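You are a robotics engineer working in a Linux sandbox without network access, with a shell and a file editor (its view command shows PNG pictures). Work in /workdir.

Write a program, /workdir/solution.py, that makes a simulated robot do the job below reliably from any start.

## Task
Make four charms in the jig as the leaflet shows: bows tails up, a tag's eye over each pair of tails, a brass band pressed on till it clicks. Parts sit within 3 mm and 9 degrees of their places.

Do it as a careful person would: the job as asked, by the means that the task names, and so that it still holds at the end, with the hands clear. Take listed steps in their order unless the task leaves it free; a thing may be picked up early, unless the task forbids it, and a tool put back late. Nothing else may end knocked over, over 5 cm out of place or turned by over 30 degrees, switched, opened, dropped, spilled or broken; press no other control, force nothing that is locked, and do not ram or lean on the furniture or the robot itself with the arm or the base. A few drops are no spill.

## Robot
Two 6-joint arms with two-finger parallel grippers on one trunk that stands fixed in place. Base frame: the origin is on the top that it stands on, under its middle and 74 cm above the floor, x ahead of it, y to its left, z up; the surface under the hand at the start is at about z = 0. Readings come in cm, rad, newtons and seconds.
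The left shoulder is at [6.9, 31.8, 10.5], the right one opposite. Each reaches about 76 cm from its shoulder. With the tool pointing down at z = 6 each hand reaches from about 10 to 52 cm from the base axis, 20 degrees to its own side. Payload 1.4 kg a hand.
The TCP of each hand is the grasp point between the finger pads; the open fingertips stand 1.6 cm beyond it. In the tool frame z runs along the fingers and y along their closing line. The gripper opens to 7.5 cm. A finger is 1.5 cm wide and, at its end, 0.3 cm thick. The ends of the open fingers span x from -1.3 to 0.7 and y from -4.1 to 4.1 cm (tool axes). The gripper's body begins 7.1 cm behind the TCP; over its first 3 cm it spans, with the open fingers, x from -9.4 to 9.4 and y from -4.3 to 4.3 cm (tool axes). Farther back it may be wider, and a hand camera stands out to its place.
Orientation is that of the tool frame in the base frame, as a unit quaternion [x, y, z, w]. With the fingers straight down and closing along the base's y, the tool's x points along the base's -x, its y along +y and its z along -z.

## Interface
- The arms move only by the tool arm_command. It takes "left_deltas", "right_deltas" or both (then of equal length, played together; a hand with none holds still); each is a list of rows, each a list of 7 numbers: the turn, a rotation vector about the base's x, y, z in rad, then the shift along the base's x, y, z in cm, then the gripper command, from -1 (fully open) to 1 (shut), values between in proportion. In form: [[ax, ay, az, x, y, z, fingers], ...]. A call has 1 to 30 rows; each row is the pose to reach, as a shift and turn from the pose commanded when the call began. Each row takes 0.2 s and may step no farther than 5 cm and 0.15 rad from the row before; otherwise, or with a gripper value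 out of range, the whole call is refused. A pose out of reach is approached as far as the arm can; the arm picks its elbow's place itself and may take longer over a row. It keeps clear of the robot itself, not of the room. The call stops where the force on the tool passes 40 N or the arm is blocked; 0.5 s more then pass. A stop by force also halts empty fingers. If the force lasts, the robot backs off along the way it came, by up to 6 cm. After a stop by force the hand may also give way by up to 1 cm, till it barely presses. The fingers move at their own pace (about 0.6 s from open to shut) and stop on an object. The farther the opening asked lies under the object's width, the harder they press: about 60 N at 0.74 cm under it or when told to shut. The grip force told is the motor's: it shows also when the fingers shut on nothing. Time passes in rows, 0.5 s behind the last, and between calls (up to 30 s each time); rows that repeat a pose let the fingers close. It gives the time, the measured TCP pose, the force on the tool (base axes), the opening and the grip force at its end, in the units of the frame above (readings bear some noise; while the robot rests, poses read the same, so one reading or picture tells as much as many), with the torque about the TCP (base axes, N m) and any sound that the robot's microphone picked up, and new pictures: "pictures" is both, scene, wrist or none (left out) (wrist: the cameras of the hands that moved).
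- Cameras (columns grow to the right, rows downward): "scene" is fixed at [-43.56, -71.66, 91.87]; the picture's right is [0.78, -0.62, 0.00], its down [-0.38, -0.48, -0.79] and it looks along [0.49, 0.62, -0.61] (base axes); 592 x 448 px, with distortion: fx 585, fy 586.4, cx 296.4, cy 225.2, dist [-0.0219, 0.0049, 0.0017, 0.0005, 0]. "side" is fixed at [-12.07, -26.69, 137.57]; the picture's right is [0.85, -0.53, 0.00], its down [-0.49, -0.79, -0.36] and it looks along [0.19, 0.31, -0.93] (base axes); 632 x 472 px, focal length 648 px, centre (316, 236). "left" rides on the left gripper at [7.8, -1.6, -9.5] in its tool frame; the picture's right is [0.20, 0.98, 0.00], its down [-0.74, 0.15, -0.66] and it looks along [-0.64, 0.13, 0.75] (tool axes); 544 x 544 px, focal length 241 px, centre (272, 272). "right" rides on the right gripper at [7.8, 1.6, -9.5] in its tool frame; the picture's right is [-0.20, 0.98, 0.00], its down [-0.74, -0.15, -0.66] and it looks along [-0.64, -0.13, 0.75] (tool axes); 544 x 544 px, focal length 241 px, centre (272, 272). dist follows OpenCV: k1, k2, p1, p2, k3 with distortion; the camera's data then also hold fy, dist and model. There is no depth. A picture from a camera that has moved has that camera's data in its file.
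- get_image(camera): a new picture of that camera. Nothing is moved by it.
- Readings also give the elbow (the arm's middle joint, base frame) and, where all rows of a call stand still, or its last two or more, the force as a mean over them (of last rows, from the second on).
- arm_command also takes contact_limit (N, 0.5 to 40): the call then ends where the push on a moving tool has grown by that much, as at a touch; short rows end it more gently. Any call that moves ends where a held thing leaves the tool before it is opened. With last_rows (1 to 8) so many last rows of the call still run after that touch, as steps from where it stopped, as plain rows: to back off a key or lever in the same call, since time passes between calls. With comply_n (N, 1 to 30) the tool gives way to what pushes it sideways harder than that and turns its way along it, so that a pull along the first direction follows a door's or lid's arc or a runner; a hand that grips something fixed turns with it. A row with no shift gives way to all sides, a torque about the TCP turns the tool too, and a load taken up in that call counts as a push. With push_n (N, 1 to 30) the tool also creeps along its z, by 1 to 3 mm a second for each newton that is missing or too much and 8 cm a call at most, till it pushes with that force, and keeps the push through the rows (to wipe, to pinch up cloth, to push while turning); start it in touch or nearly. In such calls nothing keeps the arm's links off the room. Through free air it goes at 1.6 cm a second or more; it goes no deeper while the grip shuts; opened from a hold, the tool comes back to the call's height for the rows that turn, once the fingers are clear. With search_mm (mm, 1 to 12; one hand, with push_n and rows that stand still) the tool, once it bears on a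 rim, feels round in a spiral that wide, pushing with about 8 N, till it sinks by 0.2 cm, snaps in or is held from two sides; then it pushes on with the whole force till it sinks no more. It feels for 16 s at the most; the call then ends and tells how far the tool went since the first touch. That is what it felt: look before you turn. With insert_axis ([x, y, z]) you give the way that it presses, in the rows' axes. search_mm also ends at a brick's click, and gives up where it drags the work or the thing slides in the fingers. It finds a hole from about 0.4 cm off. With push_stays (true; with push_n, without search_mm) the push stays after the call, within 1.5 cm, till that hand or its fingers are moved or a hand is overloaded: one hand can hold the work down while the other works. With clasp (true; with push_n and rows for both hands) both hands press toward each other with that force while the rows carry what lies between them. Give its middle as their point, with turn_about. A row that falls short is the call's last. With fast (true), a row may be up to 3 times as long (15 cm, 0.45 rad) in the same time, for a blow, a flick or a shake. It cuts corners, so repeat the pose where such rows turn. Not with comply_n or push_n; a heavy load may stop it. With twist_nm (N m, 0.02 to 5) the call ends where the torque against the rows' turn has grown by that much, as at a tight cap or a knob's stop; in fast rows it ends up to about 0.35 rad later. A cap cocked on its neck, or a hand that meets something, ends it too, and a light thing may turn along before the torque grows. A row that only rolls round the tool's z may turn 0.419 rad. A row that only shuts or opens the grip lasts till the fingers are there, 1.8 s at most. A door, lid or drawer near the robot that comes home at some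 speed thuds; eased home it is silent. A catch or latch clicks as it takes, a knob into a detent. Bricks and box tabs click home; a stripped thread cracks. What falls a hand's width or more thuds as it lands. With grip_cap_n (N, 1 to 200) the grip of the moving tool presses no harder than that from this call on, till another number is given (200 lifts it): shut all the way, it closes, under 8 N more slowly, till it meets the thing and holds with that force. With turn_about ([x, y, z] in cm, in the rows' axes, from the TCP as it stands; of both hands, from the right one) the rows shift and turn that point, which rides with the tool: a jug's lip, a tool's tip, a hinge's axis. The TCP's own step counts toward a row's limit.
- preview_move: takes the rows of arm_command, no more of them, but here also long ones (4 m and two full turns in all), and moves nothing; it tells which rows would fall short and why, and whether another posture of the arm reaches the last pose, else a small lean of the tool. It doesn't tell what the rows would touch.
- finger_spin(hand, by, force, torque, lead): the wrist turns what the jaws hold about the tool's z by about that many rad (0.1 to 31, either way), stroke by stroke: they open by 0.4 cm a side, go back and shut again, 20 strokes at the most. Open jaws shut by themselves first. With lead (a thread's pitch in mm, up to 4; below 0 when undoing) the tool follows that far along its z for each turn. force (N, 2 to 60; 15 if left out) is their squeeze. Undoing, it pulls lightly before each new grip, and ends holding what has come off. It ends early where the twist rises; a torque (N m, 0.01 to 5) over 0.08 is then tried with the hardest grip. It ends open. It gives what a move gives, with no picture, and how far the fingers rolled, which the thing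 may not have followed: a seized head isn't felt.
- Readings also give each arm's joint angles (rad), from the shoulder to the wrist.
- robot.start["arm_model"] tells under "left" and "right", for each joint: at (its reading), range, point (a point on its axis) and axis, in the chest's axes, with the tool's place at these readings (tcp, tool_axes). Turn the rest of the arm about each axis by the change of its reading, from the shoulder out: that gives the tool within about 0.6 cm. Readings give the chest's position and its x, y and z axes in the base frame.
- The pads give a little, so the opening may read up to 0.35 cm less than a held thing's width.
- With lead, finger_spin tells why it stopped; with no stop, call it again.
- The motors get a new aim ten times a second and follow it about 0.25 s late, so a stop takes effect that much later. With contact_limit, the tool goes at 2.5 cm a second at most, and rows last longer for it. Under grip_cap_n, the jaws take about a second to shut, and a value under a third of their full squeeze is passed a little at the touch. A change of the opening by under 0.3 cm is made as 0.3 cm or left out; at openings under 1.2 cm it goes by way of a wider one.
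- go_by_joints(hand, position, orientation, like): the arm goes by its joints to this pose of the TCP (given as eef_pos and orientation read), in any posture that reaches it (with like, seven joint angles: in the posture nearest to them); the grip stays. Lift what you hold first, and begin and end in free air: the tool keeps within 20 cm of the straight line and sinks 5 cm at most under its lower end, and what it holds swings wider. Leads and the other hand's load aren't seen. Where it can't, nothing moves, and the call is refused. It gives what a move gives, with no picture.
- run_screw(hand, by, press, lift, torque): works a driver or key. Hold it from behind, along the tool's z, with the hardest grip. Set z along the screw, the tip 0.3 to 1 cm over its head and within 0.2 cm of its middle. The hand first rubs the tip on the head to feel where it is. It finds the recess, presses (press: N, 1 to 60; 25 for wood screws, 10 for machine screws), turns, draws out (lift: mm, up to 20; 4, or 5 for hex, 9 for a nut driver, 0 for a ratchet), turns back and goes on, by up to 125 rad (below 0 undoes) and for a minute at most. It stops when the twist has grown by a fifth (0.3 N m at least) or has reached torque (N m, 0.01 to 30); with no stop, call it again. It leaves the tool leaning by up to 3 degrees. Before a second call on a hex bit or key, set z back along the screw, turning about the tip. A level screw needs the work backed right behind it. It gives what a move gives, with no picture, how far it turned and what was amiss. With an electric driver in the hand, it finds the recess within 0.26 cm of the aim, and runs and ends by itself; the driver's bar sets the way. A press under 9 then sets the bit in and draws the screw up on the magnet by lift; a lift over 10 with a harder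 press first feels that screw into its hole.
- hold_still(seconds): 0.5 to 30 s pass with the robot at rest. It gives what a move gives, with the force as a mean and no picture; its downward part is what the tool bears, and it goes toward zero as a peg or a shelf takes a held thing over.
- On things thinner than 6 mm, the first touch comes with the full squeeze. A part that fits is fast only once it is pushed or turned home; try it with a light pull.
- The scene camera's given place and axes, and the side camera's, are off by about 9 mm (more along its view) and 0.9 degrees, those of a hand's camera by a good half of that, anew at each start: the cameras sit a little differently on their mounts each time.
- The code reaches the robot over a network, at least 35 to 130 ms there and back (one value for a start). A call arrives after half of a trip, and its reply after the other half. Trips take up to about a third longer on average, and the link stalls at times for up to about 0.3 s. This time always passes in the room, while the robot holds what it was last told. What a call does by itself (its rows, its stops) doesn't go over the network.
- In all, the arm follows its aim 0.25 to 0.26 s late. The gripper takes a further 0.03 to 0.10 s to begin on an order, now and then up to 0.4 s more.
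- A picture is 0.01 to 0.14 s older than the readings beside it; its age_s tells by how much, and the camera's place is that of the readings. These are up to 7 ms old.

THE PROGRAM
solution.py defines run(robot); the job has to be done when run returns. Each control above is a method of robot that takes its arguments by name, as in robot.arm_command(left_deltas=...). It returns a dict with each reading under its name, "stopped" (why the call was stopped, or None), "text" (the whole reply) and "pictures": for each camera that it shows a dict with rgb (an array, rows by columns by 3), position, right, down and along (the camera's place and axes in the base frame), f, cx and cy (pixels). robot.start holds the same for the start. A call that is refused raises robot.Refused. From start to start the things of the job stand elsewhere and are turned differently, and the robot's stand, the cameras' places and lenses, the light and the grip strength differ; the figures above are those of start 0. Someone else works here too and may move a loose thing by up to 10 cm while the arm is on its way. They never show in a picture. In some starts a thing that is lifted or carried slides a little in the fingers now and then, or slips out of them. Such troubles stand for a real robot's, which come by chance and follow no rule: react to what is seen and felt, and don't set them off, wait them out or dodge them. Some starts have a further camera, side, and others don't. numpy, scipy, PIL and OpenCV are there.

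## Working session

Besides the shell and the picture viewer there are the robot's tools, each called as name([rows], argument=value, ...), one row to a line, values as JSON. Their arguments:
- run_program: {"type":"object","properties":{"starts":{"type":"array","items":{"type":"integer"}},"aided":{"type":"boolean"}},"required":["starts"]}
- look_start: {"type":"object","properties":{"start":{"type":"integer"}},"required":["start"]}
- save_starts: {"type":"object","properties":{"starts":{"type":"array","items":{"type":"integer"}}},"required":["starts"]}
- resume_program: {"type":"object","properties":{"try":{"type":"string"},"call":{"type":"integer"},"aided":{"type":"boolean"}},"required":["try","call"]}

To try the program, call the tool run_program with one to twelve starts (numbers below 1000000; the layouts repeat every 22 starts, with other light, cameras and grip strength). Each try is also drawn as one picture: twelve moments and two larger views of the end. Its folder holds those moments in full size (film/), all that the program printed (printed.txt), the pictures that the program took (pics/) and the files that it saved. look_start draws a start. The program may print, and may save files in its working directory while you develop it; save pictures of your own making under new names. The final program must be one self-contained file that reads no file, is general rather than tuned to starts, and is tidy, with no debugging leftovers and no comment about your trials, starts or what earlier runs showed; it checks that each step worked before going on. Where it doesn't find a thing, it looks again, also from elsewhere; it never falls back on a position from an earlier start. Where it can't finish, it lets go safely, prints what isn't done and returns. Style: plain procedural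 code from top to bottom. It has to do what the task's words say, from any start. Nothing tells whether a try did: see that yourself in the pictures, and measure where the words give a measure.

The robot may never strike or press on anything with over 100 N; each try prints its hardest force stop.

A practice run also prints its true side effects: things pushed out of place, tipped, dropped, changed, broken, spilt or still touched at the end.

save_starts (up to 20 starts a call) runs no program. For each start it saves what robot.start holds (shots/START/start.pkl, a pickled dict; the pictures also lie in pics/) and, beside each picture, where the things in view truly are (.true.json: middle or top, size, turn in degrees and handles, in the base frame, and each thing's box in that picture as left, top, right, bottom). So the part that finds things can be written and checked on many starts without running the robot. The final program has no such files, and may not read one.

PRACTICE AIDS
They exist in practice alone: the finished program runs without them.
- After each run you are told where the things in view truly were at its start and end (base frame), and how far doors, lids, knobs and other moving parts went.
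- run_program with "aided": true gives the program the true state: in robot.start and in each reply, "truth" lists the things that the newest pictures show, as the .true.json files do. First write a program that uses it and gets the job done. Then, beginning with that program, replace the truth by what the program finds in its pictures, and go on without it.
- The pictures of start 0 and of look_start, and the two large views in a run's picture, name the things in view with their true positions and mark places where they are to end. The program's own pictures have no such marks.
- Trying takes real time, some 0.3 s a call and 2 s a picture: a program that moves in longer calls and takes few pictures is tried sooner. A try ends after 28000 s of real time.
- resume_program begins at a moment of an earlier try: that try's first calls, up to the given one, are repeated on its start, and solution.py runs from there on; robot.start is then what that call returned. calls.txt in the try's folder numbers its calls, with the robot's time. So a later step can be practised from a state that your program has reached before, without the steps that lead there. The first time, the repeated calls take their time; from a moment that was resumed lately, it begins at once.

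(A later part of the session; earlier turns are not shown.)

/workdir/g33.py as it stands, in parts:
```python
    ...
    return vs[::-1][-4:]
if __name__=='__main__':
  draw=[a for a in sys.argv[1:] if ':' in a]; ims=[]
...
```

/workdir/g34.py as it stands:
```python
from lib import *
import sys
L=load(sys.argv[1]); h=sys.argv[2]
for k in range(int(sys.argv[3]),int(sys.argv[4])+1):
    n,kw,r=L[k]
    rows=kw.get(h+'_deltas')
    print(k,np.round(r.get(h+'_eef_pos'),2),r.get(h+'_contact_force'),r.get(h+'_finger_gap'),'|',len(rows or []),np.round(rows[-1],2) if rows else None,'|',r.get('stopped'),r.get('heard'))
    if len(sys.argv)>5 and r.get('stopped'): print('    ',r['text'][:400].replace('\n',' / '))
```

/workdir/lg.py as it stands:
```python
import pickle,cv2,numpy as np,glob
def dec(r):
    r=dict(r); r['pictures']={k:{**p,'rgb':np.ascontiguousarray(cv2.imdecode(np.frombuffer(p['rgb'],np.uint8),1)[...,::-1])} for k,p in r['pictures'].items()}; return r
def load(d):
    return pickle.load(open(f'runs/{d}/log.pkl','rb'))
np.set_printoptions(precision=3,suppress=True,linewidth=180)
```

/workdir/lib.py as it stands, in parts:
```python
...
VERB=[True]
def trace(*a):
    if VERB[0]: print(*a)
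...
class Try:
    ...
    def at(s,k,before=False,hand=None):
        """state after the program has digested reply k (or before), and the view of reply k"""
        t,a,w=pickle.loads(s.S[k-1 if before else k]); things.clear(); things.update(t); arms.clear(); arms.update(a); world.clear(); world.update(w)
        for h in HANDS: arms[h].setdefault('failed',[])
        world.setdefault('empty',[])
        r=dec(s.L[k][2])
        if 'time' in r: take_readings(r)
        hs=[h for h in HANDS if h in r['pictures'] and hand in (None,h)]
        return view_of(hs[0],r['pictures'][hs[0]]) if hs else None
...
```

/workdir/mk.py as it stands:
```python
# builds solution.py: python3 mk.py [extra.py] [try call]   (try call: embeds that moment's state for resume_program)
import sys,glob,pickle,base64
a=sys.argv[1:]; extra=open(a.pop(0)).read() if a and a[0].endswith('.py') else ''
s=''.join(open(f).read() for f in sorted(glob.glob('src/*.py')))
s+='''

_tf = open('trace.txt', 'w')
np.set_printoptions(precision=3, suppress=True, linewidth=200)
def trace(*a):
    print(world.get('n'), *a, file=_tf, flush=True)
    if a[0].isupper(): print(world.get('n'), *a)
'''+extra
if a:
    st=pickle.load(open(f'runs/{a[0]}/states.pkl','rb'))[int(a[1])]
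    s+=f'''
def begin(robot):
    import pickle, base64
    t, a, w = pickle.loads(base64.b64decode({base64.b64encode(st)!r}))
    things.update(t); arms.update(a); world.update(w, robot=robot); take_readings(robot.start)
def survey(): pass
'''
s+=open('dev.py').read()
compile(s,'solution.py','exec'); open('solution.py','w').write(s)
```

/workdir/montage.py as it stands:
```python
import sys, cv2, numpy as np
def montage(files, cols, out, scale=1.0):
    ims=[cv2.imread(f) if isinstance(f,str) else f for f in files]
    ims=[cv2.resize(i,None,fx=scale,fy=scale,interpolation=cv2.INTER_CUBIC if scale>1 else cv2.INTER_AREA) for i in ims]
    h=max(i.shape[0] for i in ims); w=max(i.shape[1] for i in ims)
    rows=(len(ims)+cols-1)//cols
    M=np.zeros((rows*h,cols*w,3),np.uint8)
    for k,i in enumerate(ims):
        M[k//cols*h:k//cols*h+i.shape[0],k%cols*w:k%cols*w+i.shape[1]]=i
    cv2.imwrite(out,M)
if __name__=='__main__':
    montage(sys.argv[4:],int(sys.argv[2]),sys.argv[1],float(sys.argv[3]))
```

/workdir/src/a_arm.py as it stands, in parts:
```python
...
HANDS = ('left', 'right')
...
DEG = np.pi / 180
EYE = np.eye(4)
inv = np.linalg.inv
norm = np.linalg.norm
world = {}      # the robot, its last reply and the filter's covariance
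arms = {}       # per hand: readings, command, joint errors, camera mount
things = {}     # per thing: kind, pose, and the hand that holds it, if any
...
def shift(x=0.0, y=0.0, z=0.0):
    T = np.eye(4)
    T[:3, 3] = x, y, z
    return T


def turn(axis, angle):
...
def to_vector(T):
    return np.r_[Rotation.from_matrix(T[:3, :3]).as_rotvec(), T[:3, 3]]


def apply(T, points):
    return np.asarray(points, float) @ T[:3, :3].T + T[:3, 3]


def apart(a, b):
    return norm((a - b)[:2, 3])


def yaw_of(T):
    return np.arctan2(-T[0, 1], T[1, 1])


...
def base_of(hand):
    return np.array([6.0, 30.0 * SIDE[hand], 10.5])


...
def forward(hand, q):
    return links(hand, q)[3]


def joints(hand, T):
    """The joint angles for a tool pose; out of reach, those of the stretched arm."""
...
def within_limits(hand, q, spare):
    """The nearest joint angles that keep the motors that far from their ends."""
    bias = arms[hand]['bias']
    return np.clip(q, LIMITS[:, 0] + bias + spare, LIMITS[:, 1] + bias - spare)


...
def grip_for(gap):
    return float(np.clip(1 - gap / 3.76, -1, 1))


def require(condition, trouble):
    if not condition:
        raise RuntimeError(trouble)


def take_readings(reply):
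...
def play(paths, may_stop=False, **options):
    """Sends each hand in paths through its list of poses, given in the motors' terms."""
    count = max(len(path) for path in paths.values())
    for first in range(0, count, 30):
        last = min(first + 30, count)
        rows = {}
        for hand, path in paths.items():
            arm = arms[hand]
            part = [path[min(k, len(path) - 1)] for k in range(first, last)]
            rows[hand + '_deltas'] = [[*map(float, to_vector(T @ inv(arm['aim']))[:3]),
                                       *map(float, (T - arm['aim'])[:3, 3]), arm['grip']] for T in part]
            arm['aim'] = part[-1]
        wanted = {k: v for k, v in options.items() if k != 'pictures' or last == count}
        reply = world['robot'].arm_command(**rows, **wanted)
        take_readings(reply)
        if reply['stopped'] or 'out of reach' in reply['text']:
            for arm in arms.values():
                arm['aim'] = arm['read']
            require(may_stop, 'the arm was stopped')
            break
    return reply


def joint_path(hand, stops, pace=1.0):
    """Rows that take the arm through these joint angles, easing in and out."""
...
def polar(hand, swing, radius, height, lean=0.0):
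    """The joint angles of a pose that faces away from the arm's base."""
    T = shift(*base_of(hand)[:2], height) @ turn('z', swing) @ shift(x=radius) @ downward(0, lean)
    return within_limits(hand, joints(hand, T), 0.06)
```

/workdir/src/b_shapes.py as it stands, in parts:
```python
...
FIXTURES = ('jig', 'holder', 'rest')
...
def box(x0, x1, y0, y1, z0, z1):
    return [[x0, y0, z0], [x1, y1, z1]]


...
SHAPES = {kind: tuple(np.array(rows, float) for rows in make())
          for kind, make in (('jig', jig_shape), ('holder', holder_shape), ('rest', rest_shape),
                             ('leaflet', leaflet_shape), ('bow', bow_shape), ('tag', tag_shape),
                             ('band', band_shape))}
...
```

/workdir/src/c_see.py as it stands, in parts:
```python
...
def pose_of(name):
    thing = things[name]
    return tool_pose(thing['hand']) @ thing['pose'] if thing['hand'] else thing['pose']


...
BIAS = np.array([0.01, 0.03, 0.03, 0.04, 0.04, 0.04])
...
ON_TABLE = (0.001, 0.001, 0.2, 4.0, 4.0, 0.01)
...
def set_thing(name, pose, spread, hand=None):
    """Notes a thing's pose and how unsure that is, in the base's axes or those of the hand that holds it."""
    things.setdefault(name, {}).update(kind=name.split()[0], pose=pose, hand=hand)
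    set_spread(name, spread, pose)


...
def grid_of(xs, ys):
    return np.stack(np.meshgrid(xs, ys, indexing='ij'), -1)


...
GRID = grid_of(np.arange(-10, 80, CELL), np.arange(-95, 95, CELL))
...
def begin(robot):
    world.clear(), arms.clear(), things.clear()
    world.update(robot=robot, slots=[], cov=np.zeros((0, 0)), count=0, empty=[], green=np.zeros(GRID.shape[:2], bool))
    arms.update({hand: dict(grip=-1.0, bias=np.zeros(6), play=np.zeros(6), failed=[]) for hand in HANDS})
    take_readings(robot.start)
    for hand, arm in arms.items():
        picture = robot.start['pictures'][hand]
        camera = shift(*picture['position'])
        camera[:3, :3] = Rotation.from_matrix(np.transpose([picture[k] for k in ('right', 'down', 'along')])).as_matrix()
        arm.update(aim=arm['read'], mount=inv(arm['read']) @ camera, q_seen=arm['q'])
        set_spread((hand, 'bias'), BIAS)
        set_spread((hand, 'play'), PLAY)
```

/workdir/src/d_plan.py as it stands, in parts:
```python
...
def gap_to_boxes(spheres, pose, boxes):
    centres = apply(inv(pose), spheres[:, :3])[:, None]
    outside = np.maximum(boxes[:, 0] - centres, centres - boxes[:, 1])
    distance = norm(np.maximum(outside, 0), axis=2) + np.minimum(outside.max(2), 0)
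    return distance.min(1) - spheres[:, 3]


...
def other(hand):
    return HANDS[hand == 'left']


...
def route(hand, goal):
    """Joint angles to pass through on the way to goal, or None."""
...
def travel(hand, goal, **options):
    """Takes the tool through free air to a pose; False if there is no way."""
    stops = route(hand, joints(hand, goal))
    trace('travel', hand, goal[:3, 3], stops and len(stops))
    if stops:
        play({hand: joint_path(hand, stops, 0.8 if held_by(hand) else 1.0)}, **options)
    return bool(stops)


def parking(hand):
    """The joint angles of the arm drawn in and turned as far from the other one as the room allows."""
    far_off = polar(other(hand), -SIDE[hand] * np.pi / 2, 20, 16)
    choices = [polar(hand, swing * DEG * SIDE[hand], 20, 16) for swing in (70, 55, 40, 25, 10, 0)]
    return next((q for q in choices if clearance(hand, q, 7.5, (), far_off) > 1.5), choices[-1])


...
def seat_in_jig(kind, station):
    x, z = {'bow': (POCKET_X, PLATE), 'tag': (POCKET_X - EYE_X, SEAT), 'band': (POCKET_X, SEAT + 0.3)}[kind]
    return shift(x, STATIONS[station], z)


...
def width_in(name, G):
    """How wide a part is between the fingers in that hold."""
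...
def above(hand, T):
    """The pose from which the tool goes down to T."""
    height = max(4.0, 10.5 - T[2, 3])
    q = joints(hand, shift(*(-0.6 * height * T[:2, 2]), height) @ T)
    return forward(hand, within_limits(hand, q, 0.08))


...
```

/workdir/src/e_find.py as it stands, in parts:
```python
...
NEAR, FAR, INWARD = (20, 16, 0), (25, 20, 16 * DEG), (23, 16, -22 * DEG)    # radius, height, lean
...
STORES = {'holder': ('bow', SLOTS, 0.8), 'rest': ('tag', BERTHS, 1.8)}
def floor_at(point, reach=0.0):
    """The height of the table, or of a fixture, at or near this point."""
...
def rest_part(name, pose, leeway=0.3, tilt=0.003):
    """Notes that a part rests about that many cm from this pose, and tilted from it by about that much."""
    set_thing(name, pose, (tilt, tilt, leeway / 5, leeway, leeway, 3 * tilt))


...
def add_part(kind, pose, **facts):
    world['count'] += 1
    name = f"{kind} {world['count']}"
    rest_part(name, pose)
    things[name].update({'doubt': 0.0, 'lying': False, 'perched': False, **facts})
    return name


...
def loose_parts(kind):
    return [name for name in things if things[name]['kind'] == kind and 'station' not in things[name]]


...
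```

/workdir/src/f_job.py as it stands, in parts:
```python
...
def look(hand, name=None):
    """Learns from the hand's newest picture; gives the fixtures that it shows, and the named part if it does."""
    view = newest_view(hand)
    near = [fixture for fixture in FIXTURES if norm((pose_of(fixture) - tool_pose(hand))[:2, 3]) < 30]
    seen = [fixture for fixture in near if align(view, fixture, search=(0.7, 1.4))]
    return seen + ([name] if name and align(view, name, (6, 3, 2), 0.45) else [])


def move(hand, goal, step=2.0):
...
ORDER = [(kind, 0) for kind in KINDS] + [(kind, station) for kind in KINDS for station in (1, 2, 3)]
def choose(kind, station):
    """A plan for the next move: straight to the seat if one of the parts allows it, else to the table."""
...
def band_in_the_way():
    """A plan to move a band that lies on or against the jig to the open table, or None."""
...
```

View /workdir/v/a.png

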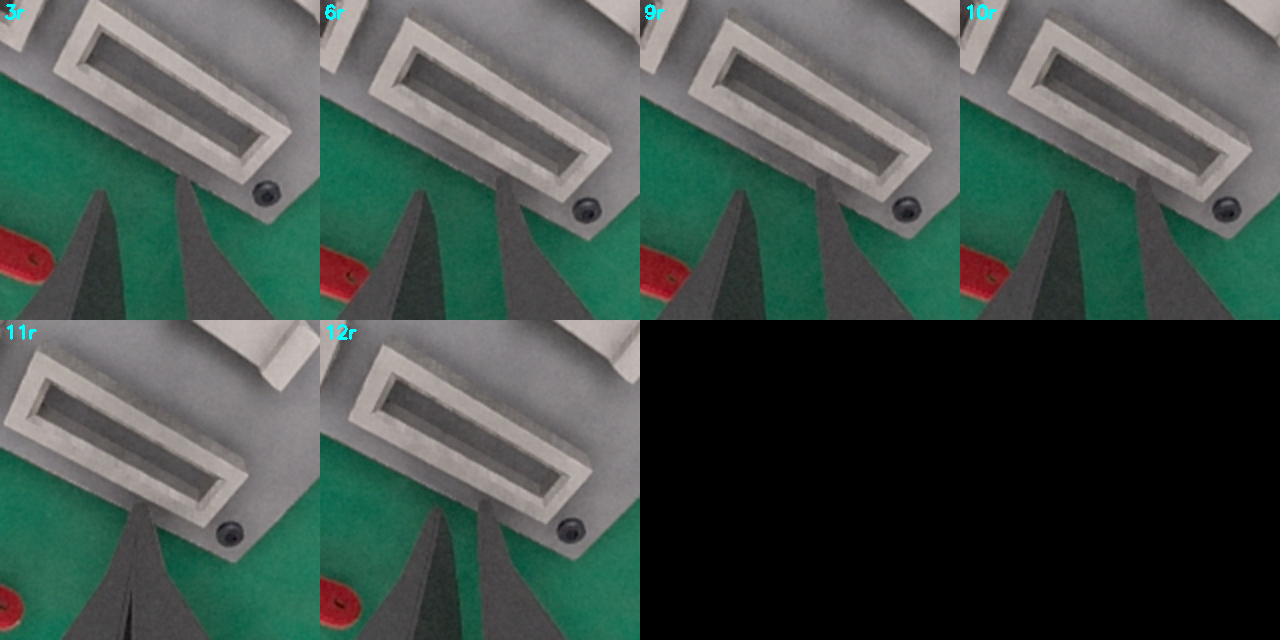

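```bash
cd /workdir && cat > g37.py <<'E'
import sys,glob,re,numpy as np
# last lateral miss of each servo
vals=[]
for f in sorted(glob.glob('runs/02[46]_start*/trace.txt')+glob.glob('runs/027_start*/trace.txt')):
    ms=[]
    for l in open(f):
        w=l.split()
        if w[1]=='miss': ms.append((int(w[0]),np.array(re.search(r'\[(.*?)\]',l).group(1).split(),float)))
    for k,m in ms: vals.append((round(np.hypot(*m[:2]),2),round(m[2],2),f[5:-10],k))
vals.sort(reverse=True); print(len(vals)); print(vals[:25])
E
python3 g37.py | cut -c1-1200; cat > g38.py <<'E'
from lib import *
import sys
VERB[0]=False
for d in sys.argv[1:]:
    T=Try(d); stops=[k for k,(m,kw,r) in enumerate(T.L) if r.get('stopped')]; print(d,'stops',stops,[h for k in stops for h in HANDS if h+'_deltas' in T.L[k][1]])
    k=stops[0]
    for j in (k-1,k,k+1,k+2):
        print('  ',j,[T.L[j][2][h+'_eef_pos'] for h in HANDS])
    for h in HANDS:
        for lo,hi in ((1,stops[0]),(stops[-1]+1,len(T.L)-1)):
            o=[]
            for j in range(lo,hi):
                if h+'_deltas' in T.L[j][1] and abs(T.L[j][2][h+'_contact_force'][2])<5:
                    t,a,w=pickle.loads(T.S[j-1]); R=shift(*T.L[j][2][h+'_eef_pos']); R[:3,:3]=Rotation.from_quat(T.L[j][2][h+'_orientation']).as_matrix()
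                    o.append(np.r_[(R-a[h]['aim'])[:3,3],np.degrees(to_vector(R@inv(a[h]['aim']))[:3])])
            if o: print('  ',h,(lo,hi),len(o),np.median(o,0).round(2))
E
python3 g38.py 024_start113 025_start3 025_start5 | cut -c1-200
```

```text
2677
[(np.float64(0.73), np.float64(0.51), '026_start124', 244), (np.float64(0.72), np.float64(-0.24), '027_start5', 346), (np.float64(0.61), np.float64(0.96), '027_start3', 115), (np.float64(0.43), np.float64(-0.15), '027_start3', 233), (np.float64(0.43), np.float64(-0.15), '027_start11', 175), (np.float64(0.41), np.float64(0.28), '027_start3', 535), (np.float64(0.41), np.float64(0.23), '027_start3', 58), (np.float64(0.41), np.float64(-0.04), '026_start131', 25), (np.float64(0.4), np.float64(0.46), '027_start3', 263), (np.float64(0.4), np.float64(-0.02), '026_start132', 211), (np.float64(0.4), np.float64(-0.47), '027_start3', 366), (np.float64(0.37), np.float64(0.45), '027_start3', 242), (np.float64(0.35), np.float64(-0.42), '026_start124', 237), (np.float64(0.34), np.float64(0.58), '027_start3', 327), (np.float64(0.34), np.float64(0.28), '027_start3', 467), (np.float64(0.34), np.float64(0.11), '024_start118', 87), (np.float64(0.34), np.float64(-0.09), '027_start3', 318), (np.float64(0.33), np.float64(0.26), '027_start10', 123), (np.float64(0.33), np.float64(-1.09), '027_start3', 410), (np.float64(0.32), np.float64(0.06), '027_start5', 115), (np.float64(0.32), np.float64(-0.0), '026_st
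024_start113 stops [85] ['right']
   84 [[25.53, 33.65, 15.99], [15.42, -1.86, 10.97]]
   85 [[25.53, 33.65, 15.99], [26.73, -11.49, 10.71]]
   86 [[25.53, 33.65, 15.99], [26.71, -11.5, 10.72]]
   87 [[25.53, 33.65, 15.99], [18.0, -13.43, 16.0]]
   left (1, 85) 6 [ 0.11 -0.03  0.09 -0.04 -0.29 -0.23]
   left (86, 304) 28 [-0.01 -0.   -0.03  0.17  0.05 -0.01]
   right (1, 85) 74 [-0.01 -0.01  0.09  0.09  0.02 -0.1 ]
   right (86, 304) 173 [-0.02  0.01  0.01  0.1  -0.    0.02]
025_start3 stops [212, 240, 269, 298] ['right', 'right', 'right', 'right']
   211 [[25.72, 35.53, 16.08], [21.76, -15.66, 4.58]]
   212 [[25.72, 35.53, 16.08], [20.57, -15.29, 10.96]]
   213 [[25.74, 35.52, 16.08], [20.59, -15.28, 10.94]]
   214 [[25.74, 35.52, 16.08], [17.8, -13.64, 15.95]]
   left (1, 212) 25 [ 0.04 -0.06 -0.01  0.16  0.1   0.04]
   right (1, 212) 182 [-0.04 -0.04  0.05  0.01  0.01  0.  ]
   right (299, 301) 2 [ 0.   -0.03 -0.06 -0.1   0.1   0.18]
025_start5 stops [56, 58, 60, 62, 529] ['left', 'left', 'left', 'left', 'right']
   55 [[22.9, 9.62, 4.63], [13.27, -49.78, 16.26]]
   56 [[23.05, 9.64, 4.61], [13.26, -49.81, 16.27]]
   57 [[22.92, 9.61, 4.65], [13.27, -49.8, 16.26]]
   58 [[23.13, 9.59, 4.52], [13.27, -49.8, 16.26]]
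   left (1, 56) 41 [ 0.01  0.02 -0.06  0.12  0.01 -0.11]
   left (530, 715) 72 [-0.01 -0.03 -0.02  0.    0.09 -0.1 ]
   right (1, 56) 17 [ 0.07 -0.02 -0.09  0.03 -0.04  0.11]
   right (530, 715) 106 [-0.25 -0.21 -0.44 -0.6   0.54  0.29]
```

```bash
cd /workdir && python3 g34.py 025_start5 right 525 533 | cut -c1-330; python3 - <<'E'
from lg import *
L=load('025_start5')
print(L[529][2]['text'][-900:]); print(L[529][2].keys())
E
```

```text
525 [23.82  2.35  4.59] [1.4, 1.6, 5.0] 2.2 | 1 [-0.   -0.   -0.    0.11 -0.01 -0.12  0.43] | None None
526 [23.84  2.33  4.57] [-0.5, -1.3, 1.8] 2.2 | 1 [-0.    0.   -0.    0.   -0.05 -0.01  0.43] | None None
527 [23.84  2.31  4.56] [-2.6, -1.6, 2.0] 2.2 | 1 [-0.   -0.    0.    0.02 -0.04  0.02  0.43] | None None
528 [23.84  2.32  4.51] [-0.9, 0.1, 3.5] 2.2 | 1 [-0.   -0.   -0.    0.02 -0.04 -0.32  0.43] | None None
529 [24.2   2.96  5.07] [0.7, 1.0, 2.7] 0.0 | 2 [-0.  0.  0.  0.  0.  0.  1.] | stopped in row 2 (right hand): the force on the tool passed its limit at 40 N (the readings are from after the stop); the commanded pose is now the measured one None
530 [24.06  2.78  4.77] [-0.8, -0.5, 0.0] 0.99 | 2 [-0.    0.    0.    0.    0.    0.    0.73] | None None
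531 [23.88  2.45  6.35] [-0.9, 0.0, -1.3] 0.99 | 3 [-0.    0.    0.   -0.09 -0.11  2.29  0.73] | None None
532 [23.7   2.35 10.67] [0.8, -1.0, -1.6] 0.99 | 3 [ 0.   -0.    0.   -0.03 -0.14  4.11  0.73] | None None
533 [ 29.9  -12.95  12.96] [3.9, 3.4, 1.4] 7.49 | 6 [ -0.13   0.09   0.61   5.99 -15.6    1.95  -1.  ] | None None
0.69, 0.49, 0.51]
left_torque: [0.01, 0.0, 0.03]
left_finger_gap: 0.8
left_finger_force: 0.1
left_joint angles: [-1.262, -0.058, 0.0, 1.772, 1.457, 1.576, 0.023]
left_elbow: [6.09, 30.4, 36.88]
right_eef_pos: [24.2, 2.96, 5.07]
right_orientation: [-0.029, 0.999, 0.041, 0.022]
right_contact_force: [0.7, 1.0, 2.7]
right_mean force: [-0.32, -0.85, 6.31]
right_torque: [-0.01, -0.01, 0.03]
right_finger_gap: 0.0
right_finger_force: 41.1
right_joint angles: [0.967, 0.442, 0.0, 1.576, 1.033, 1.557, 0.911]
right_elbow: [13.51, -19.12, 34.4]
right joints allow a turn about the tool's z of: [1.047, -3.142]
chest position: [0.02, -0.0, 10.51]
chest axes: [[1.0, 0.0, 0.0], [0.0, 1.0, 0.0], [0.0, 0.0, 1.0]]
stops so far: 5, the hardest at 48 N
stopped in row 2 (right hand): the force on the tool passed its limit at 40 N (the readings are from after the stop); the commanded pose is now the measured one
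dict_keys(['stopped', 'text', 'time', 'left_eef_pos', 'left_orientation', 'left_contact_force', 'left_mean force', 'left_torque', 'left_finger_gap', 'left_finger_force', 'left_joint angles', 'left_elbow', 'right_eef_pos', 'right_orientation', 'right_contact_force', 'right_mean force', 'right_torque', 'right_finger_gap', 'right_finger_force', 'right_joint angles', 'right_elbow', "right joints allow a turn about the tool's z of", 'chest position', 'chest axes', 'stops so far', 'stopped in row 2 (right hand)', 'truth', 'pictures'])
```

```bash
cd /workdir && cat > x5.py <<'E'
def run(robot):
    begin(robot)
    play({hand: joint_path(hand, [polar(hand, arms[hand]['q'][0], *FAR)]) for hand in HANDS})
    hand = 'right'; arm = arms[hand]
    def centre():
        rs = []
        q = joints(hand, arm['aim']) + arm['bias']
        for s in (1, -1, 1, -1):
            play({hand: joint_path(hand, [q + s * 0.04]) + [arm['aim']] * 2}); rs.append(arm['q'])
        print('  halves', (rs[0] - rs[1]).round(4), (rs[0] - rs[2]).round(4))
        return forward(hand, np.mean(rs, 0))
    C = centre(); print('plain: centre - aim', to_vector(inv(arm['aim']) @ C).round(3))
    for d in ((0, 0, 0), (2, 1, 1), (0.3, 0.3, -0.3), (0, 0, 0.2)):
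        P = shift(*d) @ arm['read']; t = world['reply']['time']
        r = robot.go_by_joints(hand=hand, position=P[:3, 3].tolist(), orientation=Rotation.from_matrix(P[:3, :3]).as_quat().tolist(), like=world['reply'][hand + '_joint angles'])
        take_readings(r); R = arm['read']; arm['aim'] = P
        print(d, 'took', round(r['time'] - t, 1), 'gap', arm['gap'], 'read - P', to_vector(inv(P) @ R).round(3), r['text'][-160:].replace('\n', ' / '))
        C = centre(); print('   centre - P', to_vector(inv(P) @ C).round(3), 'centre - read', to_vector(inv(R) @ C).round(3))
E
python3 mk.py x5.py
```

```text
(no output)
```

run_program(starts=[0], aided=true)

```text
start 0: the program ran to its end; ended at 34 s after 26 calls; force stops 0; side effects: none; picture: runs/029_start0/film.png
truly, at the start (base frame, cm): stiff-tailed bow middle [15.5, 41.3, 2.8], turned -50.0 degrees; blank tag middle [17.6, -4.5, 2.0], turned -32.0 degrees; stiff-tailed bow middle [20.0, 35.8, 2.8], turned -50.0 degrees; blank tag middle [15.3, -8.3, 2.0], turned -32.0 degrees; stiff-tailed bow middle [20.4, 45.4, 2.8], turned -50.0 degrees; blank tag middle [12.9, -12.0, 2.0], turned -32.0 degrees; stiff-tailed bow middle [25.0, 39.9, 2.8], turned -50.0 degrees; blank tag middle [10.6, -15.7, 2.0], turned -32.0 degrees; brass crimp band middle [33.8, -7.3, 0.5], turned 39.0 degrees; brass crimp band middle [26.2, -7.4, 1.3], turned -97.0 degrees; brass crimp band middle [39.4, 14.2, 0.5], turned 19.0 degrees; brass crimp band middle [37.3, 3.7, 0.5], turned 178.0 degrees; bow holder middle [20.2, 40.6, 0.8], turned -50.0 degrees; box of crimp bands middle [63.6, -29.0, 4.0], turned -96.0 degrees; tag rest middle [16.7, -11.7, 0.9], turned -122.0 degrees
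truly, at the end (base frame, cm): stiff-tailed bow middle [15.5, 41.3, 2.8], turned -50.0 degrees; blank tag middle [17.6, -4.5, 2.0], turned -32.0 degrees; stiff-tailed bow middle [20.0, 35.8, 2.8], turned -50.0 degrees; blank tag middle [15.3, -8.3, 2.0], turned -32.0 degrees; stiff-tailed bow middle [20.4, 45.4, 2.8], turned -50.0 degrees; blank tag middle [12.9, -12.0, 2.0], turned -32.0 degrees; stiff-tailed bow middle [25.0, 39.9, 2.8], turned -50.0 degrees; blank tag middle [10.6, -15.7, 2.0], turned -32.0 degrees; brass crimp band middle [33.8, -7.3, 0.5], turned 39.0 degrees; brass crimp band middle [26.2, -7.4, 1.3], turned -97.0 degrees; brass crimp band middle [39.4, 14.2, 0.5], turned 19.0 degrees; bow holder middle [20.2, 40.6, 0.8], turned -50.0 degrees; tag rest middle [16.7, -11.7, 0.9], turned -122.0 degrees; box of crimp bands middle [63.6, -29.0, 4.0], turned -96.0 degrees
  halves [0.009 0.015 0.002 0.009 0.005 0.012] [-0.     0.006 -0.014  0.006 -0.004  0.002]
plain: centre - aim [ 0.     0.    -0.001 -0.064  0.069 -0.061]
(0, 0, 0) took 0.7 gap 7.51 read - P [ 0.     0.     0.    -0.004 -0.03   0.022]  1.625, 1.36, 1.567, 0.0] / right_elbow: [4.51, -30.01, 36.7] / chest position: [-0.0, -0.01, 10.49] / chest axes: [[1.0, 0.0, 0.0], [0.0, 1.0, 0.0], [0.0, 0.0, 1.0]]
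  halves [-0.     0.016  0.004  0.007  0.004 -0.003] [-0.     0.003 -0.005  0.005 -0.001 -0.006]
   centre - P [ 0.    -0.002  0.     0.096 -0.012  0.011] centre - read [ 0.    -0.002  0.     0.1    0.018 -0.011]
(2, 1, 1) took 0.9 gap 7.51 read - P [-0.004 -0.004 -0.001  0.044 -0.06   0.07 ] 522, 1.374, 1.571, 0.028] / right_elbow: [6.32, -30.0, 36.81] / chest position: [-0.0, -0.01, 10.49] / chest axes: [[1.0, 0.0, 0.0], [0.0, 1.0, 0.0], [0.0, 0.0, 1.0]]
  halves [0.003 0.005 0.015 0.006 0.001 0.009] [-0.008 -0.008  0.005  0.    -0.01  -0.008]
   centre - P [ 0.001  0.004 -0.     0.11  -0.031 -0.013] centre - read [ 0.005  0.008  0.001  0.066  0.029 -0.082]
(0.3, 0.3, -0.3) took 0.7 gap 7.51 read - P [-0.002 -0.002 -0.002  0.049 -0.077 -0.206] 508, 1.372, 1.573, 0.037] / right_elbow: [6.51, -30.01, 36.9] / chest position: [-0.0, -0.01, 10.49] / chest axes: [[1.0, 0.0, 0.0], [0.0, 1.0, 0.0], [0.0, 0.0, 1.0]]
  halves [0.014 0.009 0.016 0.002 0.007 0.011] [ 0.003  0.001 -0.     0.003 -0.    -0.002]
   centre - P [-0.002  0.002  0.     0.019  0.104 -0.083] centre - read [ 0.001  0.004  0.002 -0.03   0.181  0.123]
(0, 0, 0.2) took 0.8 gap 7.51 read - P [-0.     0.004  0.     0.092 -0.021  0.148] 499, 1.377, 1.574, 0.04] / right_elbow: [6.51, -29.98, 36.89] / chest position: [-0.0, -0.01, 10.49] / chest axes: [[1.0, 0.0, 0.0], [0.0, 1.0, 0.0], [0.0, 0.0, 1.0]]
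  halves [-0.006  0.006  0.019  0.002  0.005 -0.005] [-0.012  0.006 -0.004  0.002 -0.005 -0.009]
   centre - P [ 0.001 -0.002  0.001  0.074  0.045  0.053] centre - read [ 0.001 -0.006  0.001 -0.018  0.067 -0.095]
calls 27 real 61 cpu 1
```

```bash
cd /workdir && python3 - <<'E'
def sub(f,a,b):
    s=open(f).read(); assert s.count(a)==1,(f,a,s.count(a)); open(f,'w').write(s.replace(a,b))
sub('src/a_arm.py',"""                arm['aim'] = arm['read']
            require(may_stop, 'the arm was stopped')
            break
    return reply
""","""                arm.update(aim=arm['read'], stopped=True)
            require(may_stop, 'the arm was stopped')
            break
    return reply


def renew_aim(hand):
    \"\"\"Commands the present pose outright, as a stop leaves the command only roughly known.\"\"\"
    reply = world['reply']
    arms[hand].update(aim=arms[hand]['read'], stopped=False)
    take_readings(world['robot'].go_by_joints(hand=hand, position=reply[hand + '_eef_pos'],
                                              orientation=reply[hand + '_orientation'], like=reply[hand + '_joint angles']))
""")
sub('src/d_plan.py',"""    if stops:
        play(""","""    if stops:
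        if arms[hand]['stopped']:
            renew_aim(hand)
        play(""")
sub('src/c_see.py',"play=np.zeros(6), failed=[])","play=np.zeros(6), failed=[], stopped=False)")
sub('src/f_job.py',"""            break
    return seen
""","""            break
    require(norm(miss[:2]) < 1.2, 'the hand does not get where it is sent')
    return seen
""")
E
sed -i "s/arms\[h\].setdefault('failed',\[\])/arms[h].setdefault('failed',[]); arms[h].setdefault('stopped',False)/" lib.py
sed -i "s/    things.update(t); arms.update(a); world.update(w, robot=robot); take_readings(robot.start)/    things.update(t); arms.update(a); world.update(w, robot=robot); take_readings(robot.start)\n    for x in arms.values(): x.update(aim=x['read'], stopped=True)/" mk.py
head -50 t9.py | cut -c1-200; head -12 lay.py | cut -c1-200
```

```text
# offline: cached survey, then the plans
from t10 import *
for a in sys.argv[1:]:
    d=RUNS[int(a)]; surveyed(d)
    for h in HANDS: arms[h]['parking']=parking(h)
    out=[len(loose_parts('band'))]
    def f(p): return '-' if not p else '%s%.1f%s%s'%(p['hand'][0],p['cost'],'E' if p['name'][0]=='t' and abs(p['take'][0,1])>.5 else '','' if p['station'] is not None else '>(%d,%d,%d)'%tuple(xyy(p['t
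    t0=time.time()
    for _ in range(4):
        p=band_in_the_way()
        if not p: break
        out.append('clr '+f(p)); rest_part(p["name"],p["place"])
    for kind,st in ORDER:
        o=kind[:2]+str(st)+':'
        for _ in range(3):
            p=choose(kind,st); o+=f(p)
            if not p: break
            if p['station'] is None: rest_part(p['name'],p["place"]); things[p['name']].pop('home',None)
            else: things[p['name']].update(station=st,home=('jig',seat_in_jig(kind,st))); break
        out.append(o)
    print(a,*out,'%.0fs'%(time.time()-t0),flush=True)
import json,glob,pickle,sys
for s in range(22):
    try: d=pickle.load(open(f'shots/{s}/start.pkl','rb'))
    except: continue
    th={}
    for f in glob.glob(f'shots/{s}/pics/*.true.json'):
        for t in json.load(open(f))['things']:
            th[(t['name'],tuple(t['centre']))]=t
    print('== start',s,list(d['pictures']),'L',d['left_eef_pos'],'R',d['right_eef_pos'],'chest',d['chest position'], d['arm_model']['left']['point'][0],d['arm_model']['right']['point'][0])
    print('   scene',d['pictures']['scene']['position'],d['pictures']['scene']['f'],d['pictures']['scene']['rgb'].shape, 'side', (d['pictures']['side']['position'],d['pictures']['side']['f']) if 'side
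    for n in sorted(set(k[0] for k in th)):
        print('  ',n,[(t['centre'],t['yaw'])+((t['tilt'],) if t['tilt'] else ()) for k,t in th.items() if k[0]==n], set(tuple(t['size']) for k,t in th.items() if k[0]==n))
```

```bash
cd /workdir && cat > g39.py <<'E'
from lib import *
import glob
VERB[0]=False
out={}
for d in sorted(glob.glob('runs/024_start*')+glob.glob('runs/026_start*')):
    d=d[5:]; n=int(d.split('start')[1])%22
    T=Try(d); k=min(int(l.split()[0]) for l in open(f'runs/{d}/trace.txt') if l.split()[1]=='plan'); T.at(k)
    J=pose_of('jig'); f=lambda P:tuple(int(round(v)) for v in (P[0,3]-J[0,3],P[1,3]-J[1,3],np.degrees(yaw_of(P))))
    out[n]=dict(things={a:dict(b) for a,b in things.items()},edges=(world['left edge'],world['right edge']))
    print(n,'jig',J[:2,3].round().astype(int),'holder',f(pose_of('holder')),'rest',f(pose_of('rest')),'leaf',f(pose_of('leaflet')),'edges',world['left edge']-round(J[1,3]),world['right edge']-round(J[1,3]),'bands',[f(pose_of(b))[:2] for b in loose_parts('band')])
pickle.dump(out,open('v/layouts.pkl','wb'))
E
python3 g39.py | sort -n | cut -c1-210
```

```text
0 jig [24 15] holder (-4, 26, 39) rest (-8, -27, -33) leaf (19, 3, 6) edges 63.5 -63.5 bands [(1, -22), (9, -22), (14, -1), (12, -11)]
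0 jig [24 15] holder (-5, 26, 39) rest (-8, -27, -33) leaf (19, 3, 6) edges 63.5 -63.5 bands [(1, -23), (9, -22), (14, 0), (12, -11)]
1 jig [24 15] holder (-7, 27, 15) rest (0, -31, 17) leaf (18, 5, 5) edges 63.5 -63.0 bands [(-10, 12), (8, 1), (10, -4), (14, -24)]
1 jig [24 15] holder (-7, 27, 15) rest (0, -31, 17) leaf (18, 5, 5) edges 64.0 -63.0 bands [(-10, 12), (8, 1), (10, -4), (14, -25)]
2 jig [20 25] holder (14, 29, 11) rest (13, -22, 1) leaf (23, 5, -1) edges 62.5 -65.0 bands [(-4, -4), (7, -3), (8, 13), (10, 0)]
3 jig [ 25 -15] holder (-10, 17, -34) rest (-5, -29, -1) leaf (15, 7, -13) edges 62.5 -63.5 bands [(-9, 2), (7, -8), (8, -29), (8, -39)]
4 jig [ 24 -15] holder (6, 29, 9) rest (-1, -32, -12) leaf (19, 9, 14) edges 63.0 -63.0 bands [(3, -18), (6, -10), (6, -6), (11, -8)]
5 jig [25  5] holder (5, 29, 23) rest (-3, -31, -22) leaf (18, 2, -10) edges 63.0 -63.5 bands [(11, -30), (9, 5), (8, -10), (25, -30)]
6 jig [ 25 -16] holder (-2, 27, 12) rest (-8, -31, -20) leaf (23, 2, -6) edges 63.5 -63.0 bands [(8, -5), (8, -1), (14, -29), (-7, -49)]
7 jig [24 -5] holder (1, 31, -35) rest (0, -32, -25) leaf (15, -4, -6) edges 62.0 -64.0 bands [(1, -18), (7, -12), (-16, 4), (15, -45)]
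8 jig [25 15] holder (4, 28, -26) rest (-9, -27, 3) leaf (22, -5, -14) edges 64.0 -63.5 bands [(10, 9), (10, -34), (8, -18), (11, -9)]
9 jig [20 15] holder (4, 29, 33) rest (-4, -30, 2) leaf (14, -11, -7) edges 63.5 -63.5 bands [(-8, 1), (-15, -29), (10, 1), (16, -38), (-3, -20), (-6, -20)]
10 jig [15 25] holder (-2, 32, 21) rest (-2, -30, 1) leaf (20, -7, 3) edges 62.5 -65.0 bands [(3, -46), (11, -44), (7, -18), (13, -21)]
11 jig [ 25 -16] holder (-7, 22, 28) rest (8, -30, 1) leaf (17, 9, -9) edges 63.5 -63.0 bands [(4, -10), (-11, 6), (8, -12), (11, -16)]
12 jig [ 24 -15] holder (-9, 26, -3) rest (6, -30, -14) leaf (20, 3, -2) edges 62.0 -63.5 bands [(0, -4), (-24, -37), (11, 8), (-5, -48), (0, -2)]
13 jig [25 20] holder (6, 31, -32) rest (-9, -31, -3) leaf (20, -9, 5) edges 63.0 -63.0 bands [(-1, -2), (16, 1), (3, -21), (17, -32)]
14 jig [20 20] holder (-7, 27, -17) rest (-4, -32, -19) leaf (19, 2, -6) edges 62.5 -62.5 bands [(-4, -36), (-11, -2), (0, -25), (12, -3)]
15 jig [24 -5] holder (-13, 19, -38) rest (0, -29, -1) leaf (23, -3, -1) edges 63.5 -63.5 bands [(7, -9), (13, -21), (15, -34), (9, 7)]
16 jig [ 25 -15] holder (-13, 29, -35) rest (-2, -31, -5) leaf (18, -9, -7) edges 64.0 -63.0 bands [(4, -3), (10, -8), (10, -27), (11, -35), (3, -2), (36, -34)]
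17 jig [24 15] holder (-8, 31, -30) rest (2, -28, 1) leaf (15, -4, 11) edges 63.5 -63.0 bands [(-11, -36), (-8, -26), (8, -23), (4, -16)]
18 jig [24  5] holder (-3, 27, -17) rest (11, -30, -16) leaf (16, 10, -16) edges 63.0 -63.5 bands [(-7, -26), (-9, 6), (1, -14), (5, -17)]
19 jig [24 15] holder (-3, 26, 10) rest (8, -32, 6) leaf (15, 11, 4) edges 64.0 -63.0 bands [(-16, -26), (1, -4), (0, -7), (8, -19)]
20 jig [25 15] holder (-6, 30, 33) rest (-5, -28, -14) leaf (20, -10, -2) edges 63.5 -63.5 bands [(-12, 1), (5, -48), (10, -29), (15, -7)]
21 jig [23 15] holder (-8, 31, 25) rest (7, -31, 14) leaf (12, 8, 2) edges 63.0 -63.0 bands [(-13, 6), (-8, -40), (-11, -4), (-5, -3)]
```

```bash
cd /workdir && cat > mc.py <<'E'
# planner on random layouts: python3 mc.py first last
from lib import *
import sys,time,lib
VERB[0]=False
L0=load('026_start132'); START=dec(L0[0][2])
def cloud(name,P):
    b=SHAPES[name][0]; lo,hi=b[:,0].min(0),b[:,1].max(0)
    g=grid_of(np.linspace(lo[0],hi[0],12),np.linspace(lo[1],hi[1],16)).reshape(-1,2)
    return np.c_[apply(P,np.c_[g,np.full(len(g),0.3)]),np.zeros(len(g))]
FOOT=np.array([box(-6,5.5,-5.5,5.5,0,10),box(1.5,10.5,19.5,40.5,0,5),box(1.5,10.5,-40.5,-19.5,0,5)],float)
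def foot(name): 
    b=SHAPES[name][0]; lo,hi=b[:,0].min(0),b[:,1].max(0); return np.array([box(lo[0],hi[0],lo[1],hi[1],0,2)])
def reach(p): return min(norm(p[:2]-base_of(h)[:2]) for h in HANDS)
def make(seed):
    r=np.random.default_rng(seed); begin(types.SimpleNamespace(start=START))
    jx,jy=[(25,15),(25,15),(25,15),(25,-15),(25,-15),(25,5),(25,-5),(20,20),(20,15),(20,25),(15,25),(25,20)][r.integers(12)]
    set_thing('jig',shift(jx,jy),ON_TABLE)
    for name,xs,ys,yaw in (('leaflet',(12,23),(-11,11),16),('holder',(-13,13),(18,33),40),('rest',(-10,12),(-33,-23),33)):
        while 1:
            P=shift(jx+r.uniform(*xs),jy+r.uniform(*ys))@turn('z',r.uniform(-yaw,yaw)*DEG); c=cloud(name,P)
            if gap_to_boxes(c,EYE,FOOT).min()>1 and all(gap_to_boxes(c,pose_of(o),foot(o)).min()>(4 if o=='jig' else 2) for o in things if o in SHAPES) and (name=='leaflet' or 14<reach(P[:3,3])<38): break
        set_thing(name,P,ON_TABLE)
        if name in STORES:
            kind,places,z=STORES[name]
            for x,y in places: add_part(kind,P@shift(x,y,z),home=(name,shift(x,y,z)))
    while len(loose_parts('band'))<4:
        p=np.array([jx+r.uniform(-22,22),jy+r.uniform(-48,13),0]); P=shift(*p); s=np.array([[*p[:2],0.3,0]])
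        if gap_to_boxes(s,EYE,FOOT).min()<1.5 or not 10<reach(p)<42 or p[0]<0 or gap_to_boxes(s,pose_of('leaflet'),foot('leaflet'))[0]<1.5: continue
        if any(apart(P,pose_of(n))<3 for n in things if n not in SHAPES): continue
        f=floor_at(p)
        if f>0.85 or floor_at(p,0.75)!=f or (f and any(floor_at(p+d)==0 for d in np.array([(.5,0,0),(-.5,0,0),(0,.5,0),(0,-.5,0)]))): continue
        add_part('band',shift(*p[:2],f))
    g=np.c_[GRID.reshape(-1,2),np.full(GRID[...,0].size,0.3),np.zeros(GRID[...,0].size)]
    ok=(abs(g[:,1]-jy)<63)&(g[:,0]>0)&(g[:,0]<60)&(gap_to_boxes(g,EYE,FOOT)>0.5)
    for n in (*FIXTURES,'leaflet'): ok&=gap_to_boxes(g,pose_of(n),foot(n))>0
    world['green']=ok.reshape(GRID.shape[:2]); world['left edge'],world['right edge']=jy+63,jy-63
    for h in HANDS: arms[h]['bias']=r.normal(0,1,6)*BIAS; arms[h]['gap']=7.5
    for h in HANDS: put(h,polar(h,0,*NEAR))
    for h in HANDS: arms[h]['parking']=parking(h)
def put(h,q): arms[h]['q']=q-arms[h]['bias']; arms[h]['aim']=arms[h]['read']=forward(h,arms[h]['q'])
def go(h,T):
    if not route(h,joints(h,T)): return False
    put(h,joints(h,T)); return True
def do(p):
    n,h=p['name'],p['hand']; o=other(h); q=within_limits(o,arms[o]['parking'],0.06); w=width_in(n,p['take'])
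    if norm(q-arms[o]['q'])>0.2 and not go(o,forward(o,q)): return 'park'
    arms[h]['grip']=grip_for(w+1)
    if not go(h,above(h,pose_of(n)@p['take'])): return 'way to part'
    before=dict(things[n]); arms[h]['grip']=1; arms[h]['gap']=w; things[n].update(pose=inv(p['put']),hand=h); things[n].pop('home',None)
    if not go(h,above(h,p['target']@p['put'])): things[n].update(before); return 'way to seat'
    rest_part(n,p['place'] if p['station'] is None else p['target']); arms[h]['gap']=w+0.9
def job():
    out=[]; relays=0; worst=0
    for kind,st in ORDER:
        tr=0
        for _ in range(10):
            p=(kind!='band' and band_in_the_way()) or choose(kind,st)
            if not p: out.append(f'NOPLAN {kind}{st} '+str([tuple(pose_of(n)[:3,3].round().astype(int).tolist()) for n in loose_parts(kind)])); break
            e=do(p)
            if e:
                out.append(f'{kind}{st}:{e}'); things[p['name']]['doubt']+=3; tr+=1
                if tr>1: arms[p['hand']]['failed'].append(joints(p['hand'],p['target']@p['put'] if 'seat' in e else pose_of(p['name'])@p['take']))
                if tr>5: out.append('GAVEUP'); break
                continue
            worst=max(worst,p['cost'])
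            if p['station'] is not None: things[p['name']].update(station=st,home=('jig',seat_in_jig(kind,st))); break
            relays+=1
        else: out.append('LOOP')
    return out,relays,worst
if __name__=='__main__':
  for seed in (range(int(sys.argv[1]),int(sys.argv[2])) if sys.argv[1].isdigit() else eval(sys.argv[1])):
    make(seed); t0=time.time(); f=lambda n:tuple(int(round(v)) for v in (*pose_of(n)[:2,3],np.degrees(yaw_of(pose_of(n)))))
    d=f"jig {f('jig')[:2]} h {f('holder')} r {f('rest')} l {f('leaflet')}"
    out,relays,worst=job()
    print(seed,'FAIL' if any(o[:4] in('NOPL','GAVE','LOOP') for o in out) else 'ok',d,'relays',relays,'worst %.1f'%worst,'%.0fs'%(time.time()-t0),*out,flush=True)
E
export OMP_NUM_THREADS=1 OPENBLAS_NUM_THREADS=1; (timeout 560 python3 mc.py 0 100 > v/m1.txt 2>&1 & timeout 560 python3 mc.py 100 200 > v/m2.txt 2>&1; wait); cat v/m1.txt v/m2.txt | wc -l; cat v/m1.txt v/m2.txt | grep -v -E "ok.*s$" | cut -c1-260 | head -40
```

```text
59
2 FAIL jig (15, 25) h (18, 54, -25) r (17, -6, -4) l (30, 32, -13) relays 0 worst 2.6 17s NOPLAN tag0 [(15, 0, 2), (15, -4, 2), (14, -8, 2), (14, -13, 2)] NOPLAN tag1 [(15, 0, 2), (15, -4, 2), (14, -8, 2), (14, -13, 2)]
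3 ok jig (20, 25) h (11, 54, -31) r (17, -5, 26) l (35, 32, 3) relays 0 worst 2.1 25s band2:way to part band3:way to part band3:way to part
9 ok jig (25, 5) h (31, 37, 29) r (35, -28, -4) l (40, 7, 9) relays 0 worst 3.3 21s band3:way to part band3:way to part
20 FAIL jig (15, 25) h (28, 53, -4) r (19, -5, -13) l (32, 17, 1) relays 2 worst 4.7 26s NOPLAN tag1 [(17, -2, 2), (16, -7, 2), (15, -11, 2)]
26 FAIL jig (15, 25) h (16, 56, -13) r (19, -5, -3) l (30, 15, 7) relays 2 worst 4.2 29s NOPLAN tag1 [(16, -3, 2), (15, -8, 2), (15, -12, 2)] band3:way to part band3:way to part
28 ok jig (20, 20) h (32, 46, 23) r (31, -12, -11) l (42, 26, -15) relays 0 worst 2.7 20s band2:way to part band3:way to part band3:way to part
122 FAIL jig (15, 25) h (4, 57, 34) r (14, -5, -11) l (29, 22, -9) relays 1 worst 4.3 25s NOPLAN tag1 [(11, -2, 2), (10, -6, 2), (9, -11, 2)] band2:way to part band3:way to part band3:way to part
```

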